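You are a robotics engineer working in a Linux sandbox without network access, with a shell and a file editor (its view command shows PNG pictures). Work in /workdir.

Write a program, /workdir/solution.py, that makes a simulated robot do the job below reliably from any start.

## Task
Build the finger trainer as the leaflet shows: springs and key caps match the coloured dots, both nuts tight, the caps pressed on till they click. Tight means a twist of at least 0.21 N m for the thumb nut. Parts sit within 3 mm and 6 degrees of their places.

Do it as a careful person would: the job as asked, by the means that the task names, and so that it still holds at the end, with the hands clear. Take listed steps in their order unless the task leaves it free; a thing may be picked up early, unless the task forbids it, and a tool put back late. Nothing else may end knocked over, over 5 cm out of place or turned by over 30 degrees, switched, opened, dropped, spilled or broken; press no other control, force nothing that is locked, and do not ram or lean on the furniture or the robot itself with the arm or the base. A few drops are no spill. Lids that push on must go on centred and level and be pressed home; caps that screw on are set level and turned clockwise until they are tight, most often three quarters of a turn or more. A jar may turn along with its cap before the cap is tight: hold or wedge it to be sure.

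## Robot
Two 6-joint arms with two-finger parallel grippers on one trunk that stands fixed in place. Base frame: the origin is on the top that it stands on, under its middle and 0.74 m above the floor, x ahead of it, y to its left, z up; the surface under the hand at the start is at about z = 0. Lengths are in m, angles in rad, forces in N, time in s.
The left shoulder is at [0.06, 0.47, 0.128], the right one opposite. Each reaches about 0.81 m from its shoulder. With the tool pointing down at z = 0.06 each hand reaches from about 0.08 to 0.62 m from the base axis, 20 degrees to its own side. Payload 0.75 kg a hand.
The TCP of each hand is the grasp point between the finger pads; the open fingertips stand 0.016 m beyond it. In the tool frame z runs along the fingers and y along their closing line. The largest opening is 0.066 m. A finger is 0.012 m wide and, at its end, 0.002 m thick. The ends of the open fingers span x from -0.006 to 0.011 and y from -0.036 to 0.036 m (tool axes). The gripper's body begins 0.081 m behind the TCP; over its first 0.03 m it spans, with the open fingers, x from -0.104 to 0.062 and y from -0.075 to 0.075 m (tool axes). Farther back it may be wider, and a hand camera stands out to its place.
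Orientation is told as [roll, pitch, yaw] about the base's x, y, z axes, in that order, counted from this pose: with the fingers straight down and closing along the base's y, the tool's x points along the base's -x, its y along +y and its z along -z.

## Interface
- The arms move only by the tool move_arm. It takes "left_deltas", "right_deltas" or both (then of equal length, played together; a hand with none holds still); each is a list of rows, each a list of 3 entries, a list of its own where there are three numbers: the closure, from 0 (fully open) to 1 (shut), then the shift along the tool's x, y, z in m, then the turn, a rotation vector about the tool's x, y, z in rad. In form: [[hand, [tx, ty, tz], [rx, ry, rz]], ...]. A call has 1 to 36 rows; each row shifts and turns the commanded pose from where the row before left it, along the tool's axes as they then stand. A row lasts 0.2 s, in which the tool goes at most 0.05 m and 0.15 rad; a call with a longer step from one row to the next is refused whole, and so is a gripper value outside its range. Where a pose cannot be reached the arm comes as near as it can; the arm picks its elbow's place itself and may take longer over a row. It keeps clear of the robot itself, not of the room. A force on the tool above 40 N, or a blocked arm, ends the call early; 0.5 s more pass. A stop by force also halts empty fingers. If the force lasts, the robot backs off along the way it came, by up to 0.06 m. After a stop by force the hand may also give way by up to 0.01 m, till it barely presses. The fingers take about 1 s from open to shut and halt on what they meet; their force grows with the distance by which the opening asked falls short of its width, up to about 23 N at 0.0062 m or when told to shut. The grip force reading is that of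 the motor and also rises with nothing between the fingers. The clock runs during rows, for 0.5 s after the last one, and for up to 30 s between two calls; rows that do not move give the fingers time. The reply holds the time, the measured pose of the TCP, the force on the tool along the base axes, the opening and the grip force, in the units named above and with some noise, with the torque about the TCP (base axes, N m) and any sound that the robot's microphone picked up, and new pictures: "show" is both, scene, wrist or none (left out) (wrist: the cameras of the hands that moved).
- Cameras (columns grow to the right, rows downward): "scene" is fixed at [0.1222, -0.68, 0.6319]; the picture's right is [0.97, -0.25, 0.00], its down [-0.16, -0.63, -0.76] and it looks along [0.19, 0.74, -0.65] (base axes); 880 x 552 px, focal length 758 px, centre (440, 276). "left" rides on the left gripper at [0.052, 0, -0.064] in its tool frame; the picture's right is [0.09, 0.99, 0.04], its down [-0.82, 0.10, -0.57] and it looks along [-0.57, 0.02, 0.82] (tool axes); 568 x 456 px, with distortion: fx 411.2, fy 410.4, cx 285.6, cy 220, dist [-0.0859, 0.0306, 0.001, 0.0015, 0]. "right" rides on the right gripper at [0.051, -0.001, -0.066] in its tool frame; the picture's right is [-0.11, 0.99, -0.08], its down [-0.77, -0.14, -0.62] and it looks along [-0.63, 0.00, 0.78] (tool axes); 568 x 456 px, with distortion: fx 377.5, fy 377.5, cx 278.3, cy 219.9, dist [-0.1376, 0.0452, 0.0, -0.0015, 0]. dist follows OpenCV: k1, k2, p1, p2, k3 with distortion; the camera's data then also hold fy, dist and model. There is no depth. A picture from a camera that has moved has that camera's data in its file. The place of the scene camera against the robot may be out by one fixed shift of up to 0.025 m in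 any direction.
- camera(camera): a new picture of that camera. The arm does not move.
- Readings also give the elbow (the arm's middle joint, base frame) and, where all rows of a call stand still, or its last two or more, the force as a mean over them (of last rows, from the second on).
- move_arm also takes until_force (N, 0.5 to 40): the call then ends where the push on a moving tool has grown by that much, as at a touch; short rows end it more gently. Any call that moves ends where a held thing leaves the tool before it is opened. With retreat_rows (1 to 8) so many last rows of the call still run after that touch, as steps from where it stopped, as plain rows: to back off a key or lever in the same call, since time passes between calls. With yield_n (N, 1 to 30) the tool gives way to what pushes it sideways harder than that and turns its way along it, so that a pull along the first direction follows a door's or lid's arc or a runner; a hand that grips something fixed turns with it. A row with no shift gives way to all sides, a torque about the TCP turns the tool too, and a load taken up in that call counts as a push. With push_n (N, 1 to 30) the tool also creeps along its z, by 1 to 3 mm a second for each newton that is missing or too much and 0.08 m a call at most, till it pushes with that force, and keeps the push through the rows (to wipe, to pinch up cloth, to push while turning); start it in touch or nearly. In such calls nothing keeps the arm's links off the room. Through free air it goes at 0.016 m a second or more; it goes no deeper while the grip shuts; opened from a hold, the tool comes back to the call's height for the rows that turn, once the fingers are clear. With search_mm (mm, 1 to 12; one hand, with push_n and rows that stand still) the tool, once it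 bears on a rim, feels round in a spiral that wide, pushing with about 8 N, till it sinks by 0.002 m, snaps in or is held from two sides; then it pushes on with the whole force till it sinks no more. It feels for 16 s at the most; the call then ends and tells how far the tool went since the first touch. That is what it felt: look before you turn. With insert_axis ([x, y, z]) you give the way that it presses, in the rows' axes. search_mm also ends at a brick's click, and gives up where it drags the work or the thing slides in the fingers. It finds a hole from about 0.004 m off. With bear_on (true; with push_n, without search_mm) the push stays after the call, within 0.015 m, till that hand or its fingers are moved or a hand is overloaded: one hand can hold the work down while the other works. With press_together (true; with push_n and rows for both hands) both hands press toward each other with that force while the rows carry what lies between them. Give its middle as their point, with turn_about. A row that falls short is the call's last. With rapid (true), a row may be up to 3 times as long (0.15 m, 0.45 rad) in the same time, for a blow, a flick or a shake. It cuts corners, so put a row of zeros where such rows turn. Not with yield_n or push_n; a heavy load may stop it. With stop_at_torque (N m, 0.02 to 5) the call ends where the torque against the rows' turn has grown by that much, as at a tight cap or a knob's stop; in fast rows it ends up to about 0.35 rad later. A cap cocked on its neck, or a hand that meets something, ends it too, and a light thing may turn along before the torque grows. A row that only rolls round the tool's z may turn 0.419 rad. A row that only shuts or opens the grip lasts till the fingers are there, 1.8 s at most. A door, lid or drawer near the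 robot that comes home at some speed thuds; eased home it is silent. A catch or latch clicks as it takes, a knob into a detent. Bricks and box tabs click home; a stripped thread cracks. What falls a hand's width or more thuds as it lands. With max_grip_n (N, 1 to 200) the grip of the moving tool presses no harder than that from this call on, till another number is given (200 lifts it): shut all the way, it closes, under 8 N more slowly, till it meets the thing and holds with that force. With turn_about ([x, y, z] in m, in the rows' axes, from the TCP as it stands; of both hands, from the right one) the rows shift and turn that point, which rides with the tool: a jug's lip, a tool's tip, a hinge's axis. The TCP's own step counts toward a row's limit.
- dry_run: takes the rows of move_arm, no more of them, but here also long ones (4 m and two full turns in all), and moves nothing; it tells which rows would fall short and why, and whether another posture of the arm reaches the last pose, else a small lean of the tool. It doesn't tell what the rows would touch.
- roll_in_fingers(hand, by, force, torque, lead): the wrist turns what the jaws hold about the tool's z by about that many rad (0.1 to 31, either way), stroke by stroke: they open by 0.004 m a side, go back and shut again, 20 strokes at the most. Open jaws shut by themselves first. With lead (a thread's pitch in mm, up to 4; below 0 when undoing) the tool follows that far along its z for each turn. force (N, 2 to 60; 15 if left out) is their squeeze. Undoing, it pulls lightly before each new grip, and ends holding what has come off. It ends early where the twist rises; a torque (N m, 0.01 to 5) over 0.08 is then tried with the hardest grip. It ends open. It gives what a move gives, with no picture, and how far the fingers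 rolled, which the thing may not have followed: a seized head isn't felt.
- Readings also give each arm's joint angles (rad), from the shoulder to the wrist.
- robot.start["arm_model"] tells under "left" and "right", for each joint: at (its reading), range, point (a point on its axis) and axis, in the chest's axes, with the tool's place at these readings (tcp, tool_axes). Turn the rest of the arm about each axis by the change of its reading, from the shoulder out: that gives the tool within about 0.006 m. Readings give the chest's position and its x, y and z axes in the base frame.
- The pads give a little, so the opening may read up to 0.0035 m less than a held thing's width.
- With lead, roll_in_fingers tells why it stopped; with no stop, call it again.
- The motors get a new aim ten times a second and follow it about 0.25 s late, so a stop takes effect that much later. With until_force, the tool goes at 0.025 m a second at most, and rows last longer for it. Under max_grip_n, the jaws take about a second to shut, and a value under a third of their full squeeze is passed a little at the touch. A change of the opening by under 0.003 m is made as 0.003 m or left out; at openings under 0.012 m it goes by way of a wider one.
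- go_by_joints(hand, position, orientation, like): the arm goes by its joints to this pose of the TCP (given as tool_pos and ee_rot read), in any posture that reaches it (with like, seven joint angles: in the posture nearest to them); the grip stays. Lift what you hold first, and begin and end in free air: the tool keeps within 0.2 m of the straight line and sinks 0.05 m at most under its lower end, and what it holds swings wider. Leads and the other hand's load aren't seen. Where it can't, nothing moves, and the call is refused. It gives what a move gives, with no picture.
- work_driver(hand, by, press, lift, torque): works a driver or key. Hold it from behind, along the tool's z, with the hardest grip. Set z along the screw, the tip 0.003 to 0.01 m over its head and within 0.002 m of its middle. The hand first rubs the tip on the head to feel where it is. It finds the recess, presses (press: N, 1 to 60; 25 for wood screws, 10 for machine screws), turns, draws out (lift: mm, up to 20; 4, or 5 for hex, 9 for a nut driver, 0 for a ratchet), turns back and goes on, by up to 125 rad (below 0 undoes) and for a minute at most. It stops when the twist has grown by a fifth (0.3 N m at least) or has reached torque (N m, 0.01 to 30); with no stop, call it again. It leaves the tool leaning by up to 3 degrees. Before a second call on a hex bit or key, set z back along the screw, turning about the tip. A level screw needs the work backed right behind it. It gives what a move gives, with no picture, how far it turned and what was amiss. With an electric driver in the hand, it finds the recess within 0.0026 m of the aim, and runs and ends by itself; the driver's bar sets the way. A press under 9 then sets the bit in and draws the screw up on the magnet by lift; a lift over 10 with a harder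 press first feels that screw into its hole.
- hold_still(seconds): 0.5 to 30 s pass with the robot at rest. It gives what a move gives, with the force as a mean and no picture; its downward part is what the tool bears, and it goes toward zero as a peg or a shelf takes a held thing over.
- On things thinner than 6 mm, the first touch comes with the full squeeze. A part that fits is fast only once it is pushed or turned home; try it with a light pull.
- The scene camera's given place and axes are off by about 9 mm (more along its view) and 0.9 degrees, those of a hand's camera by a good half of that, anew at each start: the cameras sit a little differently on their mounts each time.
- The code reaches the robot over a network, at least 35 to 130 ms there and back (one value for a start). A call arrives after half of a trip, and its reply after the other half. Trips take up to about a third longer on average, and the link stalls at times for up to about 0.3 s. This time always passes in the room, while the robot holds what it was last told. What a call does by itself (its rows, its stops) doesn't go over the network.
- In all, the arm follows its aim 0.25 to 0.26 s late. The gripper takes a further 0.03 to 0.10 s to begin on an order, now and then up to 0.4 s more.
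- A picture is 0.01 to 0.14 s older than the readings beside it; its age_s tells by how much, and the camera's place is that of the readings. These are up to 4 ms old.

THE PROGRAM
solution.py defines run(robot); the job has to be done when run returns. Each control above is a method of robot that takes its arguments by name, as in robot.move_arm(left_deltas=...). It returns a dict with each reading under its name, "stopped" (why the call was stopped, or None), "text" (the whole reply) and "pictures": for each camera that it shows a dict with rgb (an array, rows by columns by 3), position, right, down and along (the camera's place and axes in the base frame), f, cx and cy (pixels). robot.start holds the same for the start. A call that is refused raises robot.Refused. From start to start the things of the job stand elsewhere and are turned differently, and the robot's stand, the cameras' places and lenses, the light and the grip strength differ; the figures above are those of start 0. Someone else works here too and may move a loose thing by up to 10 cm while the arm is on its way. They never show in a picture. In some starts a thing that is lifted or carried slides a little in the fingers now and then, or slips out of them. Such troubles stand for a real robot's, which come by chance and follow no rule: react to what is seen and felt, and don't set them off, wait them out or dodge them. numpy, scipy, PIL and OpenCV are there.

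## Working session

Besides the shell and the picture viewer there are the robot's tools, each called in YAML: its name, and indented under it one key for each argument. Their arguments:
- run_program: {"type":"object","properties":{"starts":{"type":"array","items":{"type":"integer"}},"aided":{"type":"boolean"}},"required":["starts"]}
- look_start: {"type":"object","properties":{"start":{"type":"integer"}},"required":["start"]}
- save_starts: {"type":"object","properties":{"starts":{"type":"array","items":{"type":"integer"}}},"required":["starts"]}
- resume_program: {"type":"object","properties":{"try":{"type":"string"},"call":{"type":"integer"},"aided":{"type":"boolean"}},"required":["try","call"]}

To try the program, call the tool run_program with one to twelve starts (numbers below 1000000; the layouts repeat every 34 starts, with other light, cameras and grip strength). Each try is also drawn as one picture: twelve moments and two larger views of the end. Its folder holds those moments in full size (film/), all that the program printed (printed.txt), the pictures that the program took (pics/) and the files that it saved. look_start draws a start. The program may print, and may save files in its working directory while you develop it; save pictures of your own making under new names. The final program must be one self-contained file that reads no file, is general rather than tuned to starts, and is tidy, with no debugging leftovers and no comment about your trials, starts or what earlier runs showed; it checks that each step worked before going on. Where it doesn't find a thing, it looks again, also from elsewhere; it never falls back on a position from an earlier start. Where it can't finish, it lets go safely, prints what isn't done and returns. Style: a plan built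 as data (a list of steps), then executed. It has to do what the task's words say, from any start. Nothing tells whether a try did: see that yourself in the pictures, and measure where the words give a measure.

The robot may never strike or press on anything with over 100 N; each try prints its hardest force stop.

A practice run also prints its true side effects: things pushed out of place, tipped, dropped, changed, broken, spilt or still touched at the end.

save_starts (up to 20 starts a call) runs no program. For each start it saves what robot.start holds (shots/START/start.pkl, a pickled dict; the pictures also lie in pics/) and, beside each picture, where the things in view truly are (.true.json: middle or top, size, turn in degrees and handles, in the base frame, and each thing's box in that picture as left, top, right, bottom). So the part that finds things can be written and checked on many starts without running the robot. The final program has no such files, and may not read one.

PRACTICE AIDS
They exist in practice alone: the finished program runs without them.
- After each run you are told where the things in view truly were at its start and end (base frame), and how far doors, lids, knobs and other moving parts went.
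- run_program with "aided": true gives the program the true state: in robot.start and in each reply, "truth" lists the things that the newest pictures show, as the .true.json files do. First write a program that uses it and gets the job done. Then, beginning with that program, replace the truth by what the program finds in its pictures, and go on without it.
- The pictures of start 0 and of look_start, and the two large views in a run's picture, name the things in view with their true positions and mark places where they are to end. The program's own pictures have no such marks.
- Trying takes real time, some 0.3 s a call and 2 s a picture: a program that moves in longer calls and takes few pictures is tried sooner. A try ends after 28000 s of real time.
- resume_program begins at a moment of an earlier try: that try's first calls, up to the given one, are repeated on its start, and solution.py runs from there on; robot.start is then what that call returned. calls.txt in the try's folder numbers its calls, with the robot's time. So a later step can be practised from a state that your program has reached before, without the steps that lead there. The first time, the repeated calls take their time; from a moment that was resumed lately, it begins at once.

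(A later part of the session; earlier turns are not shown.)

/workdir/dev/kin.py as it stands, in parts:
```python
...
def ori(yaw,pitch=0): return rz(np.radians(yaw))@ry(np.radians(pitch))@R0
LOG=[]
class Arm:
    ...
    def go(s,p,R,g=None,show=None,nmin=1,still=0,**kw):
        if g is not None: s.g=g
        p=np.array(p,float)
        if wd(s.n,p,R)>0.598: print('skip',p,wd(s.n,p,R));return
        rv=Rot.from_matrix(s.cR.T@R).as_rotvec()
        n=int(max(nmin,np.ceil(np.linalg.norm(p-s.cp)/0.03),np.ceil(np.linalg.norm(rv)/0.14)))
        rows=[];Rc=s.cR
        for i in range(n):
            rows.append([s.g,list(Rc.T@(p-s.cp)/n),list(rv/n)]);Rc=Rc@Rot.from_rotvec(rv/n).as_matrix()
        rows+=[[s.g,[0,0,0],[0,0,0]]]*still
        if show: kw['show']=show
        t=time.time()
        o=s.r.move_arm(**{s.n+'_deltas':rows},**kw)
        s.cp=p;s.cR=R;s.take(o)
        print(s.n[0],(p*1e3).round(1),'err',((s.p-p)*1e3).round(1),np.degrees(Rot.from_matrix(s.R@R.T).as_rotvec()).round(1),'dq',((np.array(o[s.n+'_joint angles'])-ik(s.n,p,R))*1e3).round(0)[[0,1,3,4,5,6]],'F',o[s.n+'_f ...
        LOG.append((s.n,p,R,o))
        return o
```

run_program:
  starts: [0,12,18]
  aided: true

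```text
start 0: the program ran to its end; ended at 57 s after 59 calls; force stops 0; side effects: none; picture: runs/004_start0/film.png
truly, at the start (base frame, m): trainer base middle [0.271, -0.05, 0.048], turned -92.0 degrees; black spring middle [0.353, -0.26, 0.025], turned 111.0 degrees; plunger middle [0.467, 0.108, 0.031], turned 160.0 degrees; blue spring middle [0.312, 0.181, 0.025], turned 39.0 degrees; plunger middle [0.456, -0.007, 0.034], turned -92.0 degrees; green spring middle [0.275, 0.237, 0.009], turned -8.0 degrees; plunger middle [0.455, -0.057, 0.034], turned 47.0 degrees; red spring middle [0.273, 0.101, 0.025], turned 144.0 degrees; plunger middle [0.487, -0.126, 0.031], turned 69.0 degrees; yellow spring middle [0.355, 0.206, 0.025], turned 135.0 degrees; plunger middle [0.487, -0.185, 0.031], turned 53.0 degrees; guide plate middle [0.382, -0.055, 0.025], turned 81.0 degrees; spacer middle [0.365, 0.17, 0.027], turned 88.0 degrees; spacer middle [0.359, 0.131, 0.027], turned 85.0 degrees; black key cap middle [0.212, -0.286, 0.017], turned -162.0 degrees; blue key cap middle [0.308, -0.335, 0.011], turned 154.0 degrees
truly, at the end (base frame, m): trainer base middle [0.271, -0.05, 0.048], turned -92.0 degrees; black spring middle [0.353, -0.26, 0.025], turned 111.0 degrees; plunger middle [0.467, 0.108, 0.031], turned 160.0 degrees; blue spring middle [0.312, 0.181, 0.025], turned 39.0 degrees; plunger middle [0.456, -0.007, 0.034], turned -92.0 degrees; green spring middle [0.275, 0.237, 0.009], turned -8.0 degrees; plunger middle [0.455, -0.057, 0.034], turned 47.0 degrees; red spring middle [0.273, 0.101, 0.025], turned 144.0 degrees; plunger middle [0.487, -0.126, 0.031], turned 69.0 degrees; yellow spring middle [0.355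, 0.206, 0.025], turned 135.0 degrees; plunger middle [0.487, -0.185, 0.031], turned 53.0 degrees; guide plate middle [0.382, -0.055, 0.025], turned 81.0 degrees; spacer middle [0.365, 0.17, 0.027], turned 88.0 degrees; spacer middle [0.359, 0.131, 0.027], turned 85.0 degrees; black key cap middle [0.212, -0.286, 0.017], turned -162.0 degrees; blue key cap middle [0.308, -0.335, 0.011], turned 154.0 degrees
11.   3.] F [2.1, -4.0, 1.5] 34.5 0.6 None
l [280.  30. 151.] err [ 0.6 -0.1  0.7] [ 0.3 -0.1  0.1] dq [  1.   7. -12.  -3.   9.   3.] F [4.0, -5.9, 3.3] 35.3 0.6 None
l [280.  30. 150.] err [ 0.7 -0.3  1.2] [ 0.2 -0.1  0.1] dq [  1.   6. -13.  -3.  10.   3.] F [3.9, -6.2, 3.3] 36.2 0.6 None
l [300.  30. 150.] err [-1.7  0.6  4. ] [-0.2 -0.4  0.1] dq [  4. -10.   5.  -3.  -1.   6.] F [-6.4, 11.6, -3.8] 37.0 0.9 None
l [280.  30. 150.] err [ 3.  -1.  -7.9] [1.2 0.3 0.1] dq [ -2.  30. -21.  -3.  14.  -2.] F [6.6, -12.0, 1.8] 37.9 0.7 None
l [280.  30. 150.] err [ 2.5 -0.6 -9.4] [1.3 0.4 0.1] dq [ -2.  30. -18.  -3.  12.  -0.] F [6.8, -13.3, 2.6] 39.7 1.3 None
l [280.  50. 150.] err [ -0.1  -2.7 -10.5] [1.4 0.5 0.1] dq [  5.  35. -20.  -3.  13.   6.] F [5.6, -13.8, 1.8] 40.6 0.7 None
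l [280.  30. 150.] err [0.9 2.2 4.3] [-0.2 -0.4  0.1] dq [ -2. -12.   5.  -3.   0.  -0.] F [-5.7, 10.6, -4.0] 41.4 0.7 None
l [280.  30. 150.] err [1.  1.7 4.2] [-0.2 -0.4  0.1] dq [-2. -8.  1. -3.  1. -0.] F [-5.5, 12.3, -2.8] 43.2 1.5 None
l [280.  30. 170.] err [0.6 1.3 2. ] [-0.1 -0.3  0.1] dq [-0. -6.  4. -3. -1.  1.] F [-5.4, 10.4, -4.9] 44.1 0.6 None
l [280.  30. 150.] err [ 1.3 -0.4  8.1] [-0.5 -0.5  0.1] dq [ -0.  -7. -18.  -3.  12.   1.] F [0.7, -1.0, 3.5] 45.0 0.6 None
l [280.  30. 150.] err [ 1.2 -0.3  7.5] [-0.5 -0.5  0.1] dq [ -0.  -7. -16.  -3.  10.   1.] F [1.1, -1.5, 4.1] 46.8 1.2 None
l [260.  30. 150.] err [ 2.7 -0.9 -9.4] [1.3 0.3 0.1] dq [ -3.  27. -15.  -3.   9.  -1.] F [6.3, -13.0, 1.2] 47.6 0.9 None
l [280.  30. 150.] err [-1.3  0.2  1.5] [-0.1 -0.3  0.1] dq [ 5. -7.  5. -3. -4.  5.] F [-5.7, 11.5, -3.5] 48.5 0.7 None
l [280.  30. 150.] err [-1.   0.2  1.9] [-0.1 -0.3  0.1] dq [ 3. -7.  3. -3. -2.  5.] F [-5.0, 9.1, -2.6] 50.3 1.2 None
l [280.  10. 150.] err [1.3 2.1 2.8] [-0.2 -0.4  0.1] dq [-3. -9.  6. -3. -2. -1.] F [-6.6, 12.5, -4.6] 51.2 0.6 None
l [280.  30. 150.] err [ -0.5  -3.1 -12.4] [1.5 0.5 0.1] dq [  5.  37. -20.  -3.  10.   7.] F [6.9, -12.8, 2.3] 52.0 0.6 None
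l [280.  30. 150.] err [ -0.7  -2.5 -12.7] [1.6 0.5 0.1] dq [  5.  35. -16.  -3.   8.   7.] F [7.1, -13.8, 2.2] 53.9 1.5 None
l [280.  30. 130.] err [-0.7 -1.3 -9. ] [1.3 0.4 0.1] dq [  5.  28. -16.  -3.  12.   7.] F [5.5, -12.3, 0.2] 54.7 0.6 None
l [280.  30. 150.] err [ -1.3  -0.3 -15.7] [1.8 0.6 0.1] dq [ 5. 30.  3. -3.  0.  7.] F [-1.1, -1.2, -4.6] 55.5 0.6 None
l [280.  30. 150.] err [ -1.3  -0.3 -15.3] [1.8 0.6 0.1] dq [ 5. 30.  1. -3.  1.  7.] F [-0.2, 0.1, -5.2] 57.4 1.3 None

start 12: the program ran to its end; ended at 55 s after 59 calls; force stops 0; side effects: none; picture: runs/004_start12/film.png
truly, at the start (base frame, m): trainer base middle [0.269, 0.055, 0.048], turned -82.0 degrees; black spring middle [0.25, 0.322, 0.022], turned 86.0 degrees; plunger middle [0.489, 0.139, 0.029], turned 27.0 degrees; blue spring middle [0.219, 0.306, 0.022], turned -18.0 degrees; plunger middle [0.459, 0.098, 0.032], turned -153.0 degrees; green spring middle [0.33, 0.311, 0.022], turned 55.0 degrees; plunger middle [0.497, -0.013, 0.029], turned -76.0 degrees; red spring middle [0.336, -0.223, 0.022], turned 8.0 degrees; plunger middle [0.488, 0.076, 0.029], turned 153.0 degrees; yellow spring middle [0.314, 0.254, 0.022], turned -65.0 degrees; plunger middle [0.46, -0.063, 0.032], turned 83.0 degrees; guide plate middle [0.381, 0.042, 0.022], turned 92.0 degrees; spacer middle [0.371, 0.273, 0.025], turned -170.0 degrees; spacer middle [0.277, 0.295, 0.025], turned 112.0 degrees; black key cap middle [0.291, -0.234, 0.014], turned 146.0 degrees; blue key cap middle [0.402, -0.194, 0.014], turned 91.0 degrees
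truly, at the end (base frame, m): trainer base middle [0.269, 0.055, 0.048], turned -82.0 degrees; black spring middle [0.25, 0.322, 0.022], turned 86.0 degrees; plunger middle [0.489, 0.139, 0.029], turned 27.0 degrees; blue spring middle [0.219, 0.306, 0.022], turned -18.0 degrees; plunger middle [0.459, 0.098, 0.032], turned -153.0 degrees; green spring middle [0.33, 0.311, 0.022], turned 55.0 degrees; plunger middle [0.497, -0.013, 0.029], turned -76.0 degrees; red spring middle [0.336, -0.223, 0.022], turned 8.0 degrees; plunger middle [0.488, 0.076, 0.029], turned 153.0 degrees; yellow spring middle [0.314, 0.254, 0.022], turned -65.0 degrees; plunger middle [0.46, -0.063, 0.032], turned 83.0 degrees; guide plate middle [0.381, 0.042, 0.022], turned 92.0 degrees; spacer middle [0.371, 0.273, 0.025], turned -170.0 degrees; spacer middle [0.277, 0.295, 0.025], turned 112.0 degrees; black key cap middle [0.291, -0.234, 0.014], turned 146.0 degrees; blue key cap middle [0.402, -0.194, 0.014], turned 91.0 degrees
 0.6 None
l [280.  30. 151.] err [ 1.1 -0.3 -2.5] [ 0.3  0.1 -0. ] dq [-0. 10. -6. -2.  4. -0.] F [3.3, -5.3, 2.3] 34.3 0.8 None
l [280.  30. 150.] err [ 1.5 -0.8 -1.6] [0.2 0.  0. ] dq [-0.  9. -9. -2.  3. -0.] F [4.6, -8.1, 3.9] 35.1 0.6 None
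l [300.  30. 150.] err [-2.1  0.8  2.5] [-0.4 -0.3  0.2] dq [  4. -13.  14.  -2.  -8.   6.] F [-8.1, 13.1, -3.8] 35.9 0.6 None
l [280.  30. 150.] err [  1.5  -0.5 -11.9] [ 1.2  0.5 -0. ] dq [-2. 28. -6. -2.  1. -2.] F [7.6, -13.7, 2.3] 36.6 0.6 None
l [280.  30. 150.] err [  1.2  -0.3 -12.4] [ 1.3  0.5 -0. ] dq [-0. 28. -4. -2.  1. -2.] F [8.1, -15.4, 2.8] 38.4 1.2 None
l [280.  50. 150.] err [ -1.3  -3.  -10.6] [1.1 0.5 0.2] dq [  6.  29. -11.  -2.   4.  10.] F [6.9, -13.9, 2.7] 39.2 0.6 None
l [280.  30. 150.] err [-0.2  2.5  2.7] [-0.4 -0.3 -0. ] dq [ -0. -15.  15.  -2.  -9.  -0.] F [-6.3, 12.6, -3.5] 40.0 0.8 None
l [280.  30. 150.] err [-0.3  1.9  2.9] [-0.4 -0.3 -0. ] dq [ -0. -12.  12.  -2.  -7.  -0.] F [-5.3, 12.2, -4.2] 41.8 1.2 None
l [280.  30. 170.] err [-0.9  0.9  2. ] [-0.4 -0.3 -0. ] dq [  1. -10.  11.  -2.  -8.   1.] F [-6.0, 13.6, -4.9] 42.6 0.6 None
l [280.  30. 150.] err [ 0.  -1.2  8.1] [-0.8 -0.5 -0. ] dq [  1. -10. -13.  -2.   5.   1.] F [1.1, -2.1, 4.4] 43.4 0.6 None
l [280.  30. 150.] err [ 0.  -1.2  7.6] [-0.8 -0.5 -0. ] dq [  1. -10. -11.  -2.   3.   1.] F [1.4, -2.9, 4.4] 45.2 1.2 None
l [260.  30. 150.] err [ 1.5 -1.7 -8.6] [ 1.   0.3 -0. ] dq [ -1.  26. -15.  -2.   6.  -1.] F [6.4, -13.0, 2.1] 45.9 0.8 None
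l [280.  30. 150.] err [-2.5  0.   2.1] [-0.3 -0.3  0.2] dq [  5. -10.   8.  -2.  -6.   8.] F [-6.4, 13.2, -4.4] 46.7 0.6 None
l [280.  30. 150.] err [-2.   0.3  2.4] [-0.3 -0.3  0.1] dq [  5. -10.   6.  -2.  -4.   7.] F [-6.6, 12.5, -4.5] 48.5 1.2 None
l [280.  10. 150.] err [0.4 2.5 2.6] [-0.3 -0.3 -0. ] dq [ -3. -14.  15.  -2.  -9.  -3.] F [-6.6, 14.4, -5.9] 49.3 0.6 None
l [280.  30. 150.] err [ -0.6  -2.8 -13. ] [1.3 0.5 0.2] dq [  5.  34. -13.  -2.   3.   7.] F [7.0, -14.7, 2.3] 50.1 0.6 None
l [280.  30. 150.] err [ -0.7  -2.  -13. ] [1.3 0.5 0.2] dq [ 5. 32. -8. -2.  1.  7.] F [8.0, -15.4, 2.8] 51.9 1.2 None
l [280.  30. 130.] err [-1.1 -1.8 -8.5] [0.9 0.3 0.1] dq [  5.  24. -11.  -2.   5.   7.] F [5.8, -12.5, 1.8] 52.7 0.8 None
l [280.  30. 150.] err [ -1.6   0.  -18.3] [1.7 0.7 0.2] dq [  5.  28.  15.  -2. -13.   7.] F [-0.2, 1.5, -5.7] 53.5 0.6 None
l [280.  30. 150.] err [ -1.7   0.1 -17.9] [1.7 0.7 0.2] dq [  5.  28.  13.  -2. -11.   7.] F [-1.1, 1.0, -6.3] 55.2 1.2 None

start 18: the program ran to its end; ended at 58 s after 59 calls; force stops 0; side effects: none; picture: runs/004_start18/film.png
truly, at the start (base frame, m): trainer base middle [0.273, 0.049, 0.05], turned -87.0 degrees; black spring middle [0.354, 0.211, 0.025], turned -47.0 degrees; plunger middle [0.477, 0.3, 0.032], turned 173.0 degrees; blue spring middle [0.304, -0.113, 0.025], turned 148.0 degrees; plunger middle [0.462, 0.109, 0.035], turned -88.0 degrees; green spring middle [0.317, 0.227, 0.025], turned 14.0 degrees; plunger middle [0.497, -0.087, 0.032], turned -164.0 degrees; red spring middle [0.22, 0.252, 0.025], turned 1.0 degrees; plunger middle [0.466, 0.003, 0.035], turned -177.0 degrees; yellow spring middle [0.318, 0.326, 0.025], turned 79.0 degrees; plunger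 middle [0.501, -0.004, 0.032], turned -129.0 degrees; guide plate middle [0.388, 0.057, 0.025], turned -82.0 degrees; spacer middle [0.259, 0.226, 0.028], turned -62.0 degrees; spacer middle [0.299, 0.26, 0.028], turned 35.0 degrees; black key cap middle [0.444, -0.124, 0.017], turned -158.0 degrees; blue key cap middle [0.252, -0.15, 0.017], turned 172.0 degrees
truly, at the end (base frame, m): trainer base middle [0.273, 0.049, 0.05], turned -87.0 degrees; black spring middle [0.354, 0.211, 0.025], turned -47.0 degrees; plunger middle [0.477, 0.3, 0.032], turned 173.0 degrees; blue spring middle [0.304, -0.113, 0.025], turned 148.0 degrees; plunger middle [0.462, 0.109, 0.035], turned -88.0 degrees; green spring middle [0.317, 0.227, 0.025], turned 14.0 degrees; plunger middle [0.497, -0.087, 0.032], turned -164.0 degrees; red spring middle [0.22, 0.252, 0.025], turned 1.0 degrees; plunger middle [0.466, 0.003, 0.035], turned -177.0 degrees; yellow spring middle [0.318, 0.326, 0.025], turned 79.0 degrees; plunger middle [0.501, -0.004, 0.032], turned -129.0 degrees; guide plate middle [0.388, 0.057, 0.025], turned -82.0 degrees; spacer middle [0.259, 0.226, 0.028], turned -62.0 degrees; black key cap middle [0.444, -0.124, 0.017], turned -158.0 degrees; blue key cap middle [0.252, -0.15, 0.017], turned 172.0 degrees; green key cap middle [0.32, -0.196, 0.017], turned -82.0 degrees
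 F [-1.0, 2.7, 0.6] 35.4 0.6 None
l [280.  30. 151.] err [ 0.7 -0.6  0.2] [ 0.2 -0.1  0.1] dq [  1.   7. -12.  -2.   7.   3.] F [3.8, -6.8, 2.5] 36.2 0.6 None
l [280.  30. 150.] err [ 0.9 -1.   1.2] [ 0.1 -0.2  0.1] dq [  1.   6. -15.  -2.   8.   3.] F [3.0, -5.4, 4.3] 37.0 0.8 None
l [300.  30. 150.] err [-2.4  0.7  2.4] [ 0.  -0.2  0.2] dq [ 6. -8.  7. -2.  1.  8.] F [-6.9, 13.8, -5.3] 37.9 0.7 None
l [280.  30. 150.] err [ 1.7 -1.9 -9. ] [1.1 0.3 0.1] dq [ -0.  30. -20.  -3.   8.   1.] F [7.0, -14.2, 2.9] 38.7 0.7 None
l [280.  30. 150.] err [ 1.5 -1.8 -9.5] [1.1 0.3 0.1] dq [ -0.  30. -18.  -3.   8.   1.] F [6.7, -13.8, 3.7] 40.6 1.3 None
l [280.  50. 150.] err [ -0.9  -3.3 -11. ] [1.4 0.5 0.1] dq [  6.  35. -18.  -3.  10.   8.] F [7.9, -14.7, 1.6] 41.4 0.7 None
l [280.  30. 150.] err [-0.6  2.5  2.6] [-0.1 -0.3  0.1] dq [ -0. -12.  12.  -3.  -2.   1.] F [-6.5, 13.9, -4.8] 42.3 0.9 None
l [280.  30. 150.] err [-0.5  1.8  3. ] [-0.1 -0.3  0.1] dq [ 1. -8.  5. -3.  1.  3.] F [-7.1, 14.9, -5.3] 44.2 1.3 None
l [280.  30. 170.] err [-0.1  1.4  0.5] [ 0.1 -0.2  0.1] dq [ 1. -5.  6. -3. -1.  3.] F [-7.0, 13.4, -5.8] 45.0 0.7 None
l [280.  30. 150.] err [ 0.6 -0.8  8.7] [-0.6 -0.5  0.1] dq [  1.  -7. -18.  -3.  12.   3.] F [0.9, -2.5, 4.6] 45.8 0.6 None
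l [280.  30. 150.] err [ 0.8 -0.7  7.9] [-0.6 -0.5  0.1] dq [  1.  -7. -16.  -3.   8.   3.] F [2.5, -3.0, 4.9] 47.7 1.3 None
l [260.  30. 150.] err [ 2.2 -0.6 -9.3] [1.2 0.3 0.1] dq [ -3.  27. -13.  -3.   8.  -1.] F [7.0, -13.3, 2.8] 48.5 0.8 None
l [280.  30. 150.] err [-2.3  1.7 -0.1] [ 0.3 -0.1  0.2] dq [ 5. -7. 12. -3. -2.  7.] F [-5.9, 12.9, -4.5] 49.4 0.6 None
l [280.  30. 150.] err [-1.9  1.6  0.3] [ 0.2 -0.2  0.2] dq [ 3. -7. 10. -3. -2.  7.] F [-6.5, 12.4, -5.8] 51.2 1.3 None
l [280.  10. 150.] err [0.1 2.7 2.3] [ 0.  -0.2  0.1] dq [ -1. -11.  11.  -3.  -1.   1.] F [-6.3, 14.9, -4.5] 52.1 0.7 None
l [280.  30. 150.] err [ -0.4  -3.  -13.1] [1.6 0.5 0.2] dq [  5.  37. -18.  -3.  10.   8.] F [8.5, -16.3, 3.0] 52.9 0.7 None
l [280.  30. 150.] err [ -0.8  -2.2 -13.3] [1.6 0.5 0.2] dq [  5.  35. -13.  -3.   7.   8.] F [7.6, -16.4, 2.3] 54.8 1.4 None
l [280.  30. 130.] err [-0.4 -1.9 -8.1] [1.1 0.3 0.2] dq [  3.  28. -18.  -3.  10.   7.] F [6.1, -13.7, 2.3] 55.6 0.6 None
l [280.  30. 150.] err [ -1.6   0.7 -18.9] [2.1 0.8 0.2] dq [ 5. 34.  8. -3. -2.  7.] F [-1.9, 1.2, -6.3] 56.5 0.6 None
l [280.  30. 150.] err [ -1.5   0.5 -18. ] [2.1 0.8 0.2] dq [ 5. 34.  6. -3.  0.  7.] F [-0.5, 1.0, -5.9] 58.3 1.2 None
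```

```bash
cd /workdir; ls runs; cat runs/*4_start0/printed.txt
```

```text
003_start0
004_start0
004_start12
004_start18
r [ 250. -300.  300.] err [ 2.7  2.3 -1.1] [-0.5  0.5 -0.2] dq [  0.  19. -13.   0.   6.   3.] F [5.6, 5.8, 6.6] 1.4 1.2 None
l [280.  30. 150.] err [ 1.7 -1.   2.9] [ 0.  -0.2  0.1] dq [ -0.   6. -20.  -3.  12.  -0.] F [2.4, -4.5, 4.0] 2.9 1.7 None
l [280.  30. 150.] err [ 1.6 -0.9  2. ] [ 0.  -0.2  0.1] dq [ -0.   6. -16.  -3.   8.   1.] F [3.0, -4.6, 4.8] 3.7 0.6 None
l [280.  30. 150.] err [ 1.6 -0.9  2. ] [ 0.  -0.2  0.1] dq [ -0.   6. -16.  -3.   8.   1.] F [2.8, -4.1, 3.0] 4.6 0.6 None
l [280.  30. 150.] err [ 1.6 -0.9  2. ] [ 0.  -0.2  0.1] dq [ -0.   6. -16.  -3.   8.   1.] F [2.4, -4.6, 4.3] 5.4 0.6 None
l [281.  30. 150.] err [ 0.6 -0.9  2. ] [ 0.  -0.2  0.1] dq [  2.   5. -13.  -3.   7.   3.] F [2.0, -2.3, 2.4] 6.2 0.8 None
l [282.  30. 150.] err [-0.4 -0.9  2. ] [ 0.  -0.2  0.1] dq [  3.   3. -10.  -3.   6.   4.] F [2.3, -3.4, 2.7] 7.1 0.6 None
l [283.  30. 150.] err [-1.4 -0.9  2. ] [ 0.  -0.2  0.1] dq [ 5.  1. -7. -3.  5.  6.] F [-0.5, 1.9, 0.6] 7.9 0.6 None
l [284.  30. 150.] err [-1.9 -0.6  2. ] [ 0.  -0.2  0.1] dq [ 5. -1. -4. -3.  4.  7.] F [-3.2, 7.1, -2.1] 8.7 0.6 None
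l [285.  30. 150.] err [-2.4 -0.2  1.9] [ 0.  -0.2  0.1] dq [ 7. -3. -1. -3.  2.  7.] F [-5.1, 10.2, -3.8] 9.6 0.6 None
l [286.  30. 150.] err [-1.9  0.2  2.4] [ 0.  -0.3  0.1] dq [ 5. -5.  2. -3.  1.  5.] F [-5.9, 11.1, -3.7] 10.4 0.7 None
l [285.  30. 150.] err [-0.9  0.1  2.4] [ 0.  -0.3  0.1] dq [ 3. -3. -1. -3.  2.  3.] F [-4.8, 9.1, -3.3] 11.3 0.8 None
l [284.  30. 150.] err [0.1 0.1 2.4] [ 0.  -0.3  0.1] dq [ 1. -1. -4. -3.  4.  1.] F [-2.7, 4.4, -1.2] 12.1 0.8 None
l [283.  30. 150.] err [1.1 0.1 2.4] [ 0.  -0.3  0.1] dq [-1.  1. -7. -3.  5. -1.] F [0.7, -0.8, 1.1] 13.0 0.7 None
l [282.  30. 150.] err [1.9 0.3 2.1] [ 0.  -0.2  0.1] dq [ -3.   3. -10.  -3.   6.  -1.] F [3.3, -3.8, 3.4] 13.8 0.6 None
l [281.  30. 150.] err [1.6 0.5 1.2] [ 0.2 -0.1  0.1] dq [ -2.   5. -10.  -3.   7.  -0.] F [2.6, -5.7, 2.4] 14.7 0.7 None
l [280.  30. 150.] err [ 1.6  0.9 -0.1] [0.4 0.  0.1] dq [-2.  6. -8. -3.  8. -0.] F [4.8, -8.4, 3.8] 15.5 0.7 None
l [280.  31. 150.] err [ 1.6 -0.1 -0.2] [0.4 0.  0.1] dq [ -1.  10. -14.  -3.  11.   1.] F [3.7, -7.0, 3.3] 16.3 0.8 None
l [280.  32. 150.] err [ 0.7 -0.1 -3.2] [0.7 0.1 0.1] dq [ -0.  14. -11.  -3.   8.   2.] F [4.9, -9.2, 3.5] 17.2 0.7 None
l [280.  33. 150.] err [ 0.5 -0.6 -4.2] [0.8 0.2 0.1] dq [  1.  17. -13.  -3.  10.   3.] F [4.8, -9.8, 2.7] 18.0 0.7 None
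l [280.  34. 150.] err [ 0.2 -0.4 -7.4] [1.1 0.3 0.1] dq [ 2. 21. -7. -3.  5.  4.] F [5.7, -12.4, 2.6] 18.9 0.7 None
l [280.  35. 150.] err [ 0.  -1.  -7.9] [1.1 0.3 0.1] dq [  2.  24. -10.  -3.   8.   4.] F [5.3, -11.9, 2.5] 19.7 0.7 None
l [280.  36. 150.] err [-0.2 -1.9 -8.2] [1.2 0.3 0.1] dq [  3.  28. -16.  -3.  10.   5.] F [5.7, -11.6, 2.2] 20.6 0.7 None
l [280.  35. 150.] err [-0.2 -0.9 -8.2] [1.2 0.3 0.1] dq [  2.  24. -10.  -3.   8.   4.] F [5.6, -12.2, 2.2] 21.4 0.9 None
l [280.  34. 150.] err [-0.2  0.1 -8.2] [1.2 0.3 0.1] dq [ 2. 21. -5. -3.  5.  4.] F [2.8, -3.2, -2.0] 22.3 0.7 None
l [280.  33. 150.] err [-0.2  1.1 -8.2] [1.2 0.3 0.1] dq [ 1. 17.  1. -3.  3.  3.] F [1.1, -1.2, -2.0] 23.1 0.6 None
l [280.  32. 150.] err [ 0.1  1.2 -7. ] [0.9 0.2 0.1] dq [-0. 14.  1. -3.  1.  2.] F [-2.1, 4.9, -4.1] 23.9 0.7 None
l [280.  31. 150.] err [ 0.9  0.8 -4.5] [0.6 0.1 0.1] dq [-1. 10. -0. -3.  1.  1.] F [-2.7, 6.2, -3.9] 24.8 0.7 None
l [280.  30. 150.] err [ 1.3  1.  -2.2] [0.4 0.  0.1] dq [-2.  6. -2. -3.  3. -0.] F [-3.7, 7.7, -4.2] 25.6 0.7 None
l [280.  30. 151.] err [ 1.1  1.2 -2.9] [0.5 0.  0.1] dq [-2.  7.  1. -3.  2. -0.] F [-3.3, 7.2, -4.4] 26.5 0.8 None
l [280.  30. 152.] err [ 1.1  1.2 -3.8] [0.5 0.  0.1] dq [-2.  7.  4. -3. -1. -0.] F [-3.3, 6.6, -4.9] 27.5 0.8 None
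l [280.  30. 153.] err [ 0.9  1.7 -4.4] [0.6 0.1 0.1] dq [-2.  7.  5. -3. -1. -0.] F [-3.1, 6.7, -4.5] 28.3 0.7 None
l [280.  30. 154.] err [ 0.5  0.8 -3.2] [0.5 0.  0.1] dq [-0.  7.  1. -3.  1.  1.] F [-2.1, 7.4, -4.4] 29.2 0.7 None
l [280.  30. 155.] err [ 0.4  0.7 -3.3] [0.5 0.  0.1] dq [-0.  7. -0. -3.  1.  1.] F [-3.5, 6.3, -4.0] 30.0 0.7 None
l [280.  30. 156.] err [ 0.3  0.8 -3.8] [0.6 0.  0.1] dq [-0.  7.  2. -3. -0.  1.] F [-2.8, 5.9, -4.8] 30.9 0.6 None
l [280.  30. 155.] err [ 0.4  0.7 -2.4] [0.5 0.  0.1] dq [-0.  7. -3. -3.  5.  1.] F [-3.2, 8.0, -3.8] 31.7 0.8 None
l [280.  30. 154.] err [ 0.3  0.7 -1.4] [0.5 0.  0.1] dq [-0.  7. -6. -3.  8.  3.] F [1.2, 0.3, -1.1] 32.5 0.6 None
l [280.  30. 153.] err [ 0.3  0.7 -0.4] [0.5 0.  0.1] dq [-0.  7. -9. -3. 12.  3.] F [-0.3, 0.2, 0.9] 33.6 0.8 None
l [280.  30. 152.] err [0.4 0.2 0.6] [0.4 0.  0.1] dq [  1.   7. -12.  -3.  11.   3.] F [2.1, -4.0, 1.5] 34.5 0.6 None
l [280.  30. 151.] err [ 0.6 -0.1  0.7] [ 0.3 -0.1  0.1] dq [  1.   7. -12.  -3.   9.   3.] F [4.0, -5.9, 3.3] 35.3 0.6 None
l [280.  30. 150.] err [ 0.7 -0.3  1.2] [ 0.2 -0.1  0.1] dq [  1.   6. -13.  -3.  10.   3.] F [3.9, -6.2, 3.3] 36.2 0.6 None
l [300.  30. 150.] err [-1.7  0.6  4. ] [-0.2 -0.4  0.1] dq [  4. -10.   5.  -3.  -1.   6.] F [-6.4, 11.6, -3.8] 37.0 0.9 None
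l [280.  30. 150.] err [ 3.  -1.  -7.9] [1.2 0.3 0.1] dq [ -2.  30. -21.  -3.  14.  -2.] F [6.6, -12.0, 1.8] 37.9 0.7 None
l [280.  30. 150.] err [ 2.5 -0.6 -9.4] [1.3 0.4 0.1] dq [ -2.  30. -18.  -3.  12.  -0.] F [6.8, -13.3, 2.6] 39.7 1.3 None
l [280.  50. 150.] err [ -0.1  -2.7 -10.5] [1.4 0.5 0.1] dq [  5.  35. -20.  -3.  13.   6.] F [5.6, -13.8, 1.8] 40.6 0.7 None
l [280.  30. 150.] err [0.9 2.2 4.3] [-0.2 -0.4  0.1] dq [ -2. -12.   5.  -3.   0.  -0.] F [-5.7, 10.6, -4.0] 41.4 0.7 None
l [280.  30. 150.] err [1.  1.7 4.2] [-0.2 -0.4  0.1] dq [-2. -8.  1. -3.  1. -0.] F [-5.5, 12.3, -2.8] 43.2 1.5 None
l [280.  30. 170.] err [0.6 1.3 2. ] [-0.1 -0.3  0.1] dq [-0. -6.  4. -3. -1.  1.] F [-5.4, 10.4, -4.9] 44.1 0.6 None
l [280.  30. 150.] err [ 1.3 -0.4  8.1] [-0.5 -0.5  0.1] dq [ -0.  -7. -18.  -3.  12.   1.] F [0.7, -1.0, 3.5] 45.0 0.6 None
l [280.  30. 150.] err [ 1.2 -0.3  7.5] [-0.5 -0.5  0.1] dq [ -0.  -7. -16.  -3.  10.   1.] F [1.1, -1.5, 4.1] 46.8 1.2 None
l [260.  30. 150.] err [ 2.7 -0.9 -9.4] [1.3 0.3 0.1] dq [ -3.  27. -15.  -3.   9.  -1.] F [6.3, -13.0, 1.2] 47.6 0.9 None
l [280.  30. 150.] err [-1.3  0.2  1.5] [-0.1 -0.3  0.1] dq [ 5. -7.  5. -3. -4.  5.] F [-5.7, 11.5, -3.5] 48.5 0.7 None
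l [280.  30. 150.] err [-1.   0.2  1.9] [-0.1 -0.3  0.1] dq [ 3. -7.  3. -3. -2.  5.] F [-5.0, 9.1, -2.6] 50.3 1.2 None
l [280.  10. 150.] err [1.3 2.1 2.8] [-0.2 -0.4  0.1] dq [-3. -9.  6. -3. -2. -1.] F [-6.6, 12.5, -4.6] 51.2 0.6 None
l [280.  30. 150.] err [ -0.5  -3.1 -12.4] [1.5 0.5 0.1] dq [  5.  37. -20.  -3.  10.   7.] F [6.9, -12.8, 2.3] 52.0 0.6 None
l [280.  30. 150.] err [ -0.7  -2.5 -12.7] [1.6 0.5 0.1] dq [  5.  35. -16.  -3.   8.   7.] F [7.1, -13.8, 2.2] 53.9 1.5 None
l [280.  30. 130.] err [-0.7 -1.3 -9. ] [1.3 0.4 0.1] dq [  5.  28. -16.  -3.  12.   7.] F [5.5, -12.3, 0.2] 54.7 0.6 None
l [280.  30. 150.] err [ -1.3  -0.3 -15.7] [1.8 0.6 0.1] dq [ 5. 30.  3. -3.  0.  7.] F [-1.1, -1.2, -4.6] 55.5 0.6 None
l [280.  30. 150.] err [ -1.3  -0.3 -15.3] [1.8 0.6 0.1] dq [ 5. 30.  1. -3.  1.  7.] F [-0.2, 0.1, -5.2] 57.4 1.3 None
```

```bash
cd /workdir; sed -i "s/        print(s.n\[0\],/        log(s.n[0],/; s/print('skip'/log('skip'/" dev/kin.py; cat >> dev/kin.py <<'E'
def log(*a):
    with open('log.txt','a') as f: print(*a,file=f)
E
cat dev/kin.py > solution.py; cat >> solution.py <<'E'
def run(robot):
    np.set_printoptions(suppress=True,linewidth=200)
    L=Arm(robot,'left');R=Arm(robot,'right')
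    R.go([0.25,-0.25,0.25],ori(0),show='wrist')
    R.go([0.31,-0.18,0.12],ori(0),show='wrist')
    R.go([0.40,-0.19,0.07],ori(0),show='wrist')
    R.go([0.40,-0.19,0.14],ori(0))
    R.go([0.44,-0.06,0.09],ori(45,-25),show='wrist')
    R.go([0.30,-0.07,0.13],ori(0,0),show='wrist')
    R.go([0.29,-0.04,0.11],ori(60,-30),show='wrist')
    R.go([0.25,-0.25,0.25],ori(0))
    L.go([0.27,0.06,0.20],ori(0),show='wrist')
    L.go([0.26,0.06,0.13],ori(0),show='wrist')
    L.go([0.28,0.06,0.08],ori(0),show='wrist')
    for g in (0.3,0.6,0.75,0.9,1): L.go([0.28,0.06,0.08],ori(0),g=g,show='wrist',still=3)
    L.go([0.28,0.06,0.15],ori(0),g=0)
    L.go([0.28,0.06,0.14],ori(-60,-30),show='wrist')
    L.go([0.28,0.09,0.14],ori(-60,0),show='wrist')
    L.go([0.28,0.09,0.14],ori(60,0),show='wrist')
    L.go([0.28,0.06,0.14],ori(100,30),show='both')
    L.go([0.33,0.04,0.25],ori(100,30),show='wrist')
    L.go([0.38,0.06,0.13],ori(0,0),show='wrist')
    L.go([0.45,0.11,0.09],ori(-40,-15),show='wrist')
    L.go([0.33,0.28,0.15],ori(0,0),show='wrist')
    L.go([0.31,0.28,0.07],ori(0,0),show='wrist')
    L.go([0.31,0.28,0.2],ori(0,0))
    L.go([0.25,0.08,0.16],ori(-90,0),g=0.7)
    R.go([0.25,-0.10,0.24],ori(90,-55),show='both')
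    L.go([0.25,0.08,0.16],ori(0,0),g=0.7)
    R.go([0.25,-0.10,0.24],ori(90,-55),show='both')
    pickle.dump(LOG,open('log.pkl','wb'))
E
cat > dev/mont.py <<'E'
import sys,glob
from PIL import Image, ImageDraw
def mont(files,out,cols=3,scale=1.0):
    ims=[Image.open(f).convert('RGB') if isinstance(f,str) else Image.fromarray(f) for f in files]
    w=int(max(i.width for i in ims)*scale);h=int(max(i.height for i in ims)*scale)
    W=Image.new('RGB',(cols*w,h*((len(ims)+cols-1)//cols)))
    for k,(f,i) in enumerate(zip(files,ims)):
        i=i.resize((int(i.width*scale),int(i.height*scale)),Image.LANCZOS)
        if isinstance(f,str): ImageDraw.Draw(i).text((3,3),f.split('/')[-1][:-4],fill=(255,0,0))
        W.paste(i,((k%cols)*w,(k//cols)*h))
    W.save(out)
if __name__=='__main__':
    mont(sys.argv[4:],sys.argv[1],int(sys.argv[2]),float(sys.argv[3]))
E
```

```text
(no output)
```

run_program:
  starts: [12]
  aided: true

```text
start 12: the program ran to its end; ended at 60 s after 31 calls; force stops 0; side effects: none; picture: runs/005_start12/film.png
truly, at the start (base frame, m): trainer base middle [0.269, 0.055, 0.048], turned -82.0 degrees; black spring middle [0.25, 0.322, 0.022], turned 86.0 degrees; plunger middle [0.489, 0.139, 0.029], turned 27.0 degrees; blue spring middle [0.219, 0.306, 0.022], turned -18.0 degrees; plunger middle [0.459, 0.098, 0.032], turned -153.0 degrees; green spring middle [0.33, 0.311, 0.022], turned 55.0 degrees; plunger middle [0.497, -0.013, 0.029], turned -76.0 degrees; red spring middle [0.336, -0.223, 0.022], turned 8.0 degrees; plunger middle [0.488, 0.076, 0.029], turned 153.0 degrees; yellow spring middle [0.314, 0.254, 0.022], turned -65.0 degrees; plunger middle [0.46, -0.063, 0.032], turned 83.0 degrees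; guide plate middle [0.381, 0.042, 0.022], turned 92.0 degrees; spacer middle [0.371, 0.273, 0.025], turned -170.0 degrees; spacer middle [0.277, 0.295, 0.025], turned 112.0 degrees; black key cap middle [0.291, -0.234, 0.014], turned 146.0 degrees; blue key cap middle [0.402, -0.194, 0.014], turned 91.0 degrees
truly, at the end (base frame, m): trainer base middle [0.269, 0.055, 0.048], turned -82.0 degrees; black spring middle [0.25, 0.322, 0.022], turned 86.0 degrees; plunger middle [0.489, 0.139, 0.029], turned 27.0 degrees; blue spring middle [0.219, 0.306, 0.022], turned -18.0 degrees; plunger middle [0.459, 0.098, 0.032], turned -153.0 degrees; green spring middle [0.33, 0.311, 0.022], turned 55.0 degrees; plunger middle [0.497, -0.013, 0.029], turned -76.0 degrees; red spring middle [0.336, -0.223, 0.022], turned 8.0 degrees; plunger middle [0.488, 0.076, 0.029], turned 153.0 degrees; yellow spring middle [0.314, 0.254, 0.022], turned -65.0 degrees; plunger middle [0.46, -0.063, 0.032], turned 83.0 degrees; guide plate middle [0.381, 0.042, 0.022], turned 92.0 degrees; spacer middle [0.371, 0.273, 0.025], turned -170.0 degrees; spacer middle [0.277, 0.295, 0.025], turned 112.0 degrees; black key cap middle [0.291, -0.234, 0.014], turned 146.0 degrees; blue key cap middle [0.402, -0.194, 0.014], turned 91.0 degrees
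```

```bash
cd /workdir; cut -c1-150 runs/005_start12/log.txt | grep -v None; ls runs/005_start12/pics/*.png | xargs -n1 basename | tr '\n' ' '; F=($(ls runs/005_start12/pics/*_{right,left}.png | sort)); python3 dev/mont.py view/a.png 3 1 ${F[@]:2:9};  python3 dev/mont.py view/b.png 4 0.85 ${F[@]:12:16}
```

```text
000_left.png 000_right.png 000_scene.png 001_right.png 002_right.png 003_right.png 006_right.png 007_right.png 008_right.png 011_left.png 012_left.png 014_left.png 015_left.png 016_left.png 017_left.png 019_left.png 020_left.png 022_left.png 024_left.png 025_left.png 026_left.png 026_scene.png 027_left.png 028_left.png 029_left.png 031_left.png 032_left.png 036_right.png 036_scene.png 038_right.png 038_scene.png 
```

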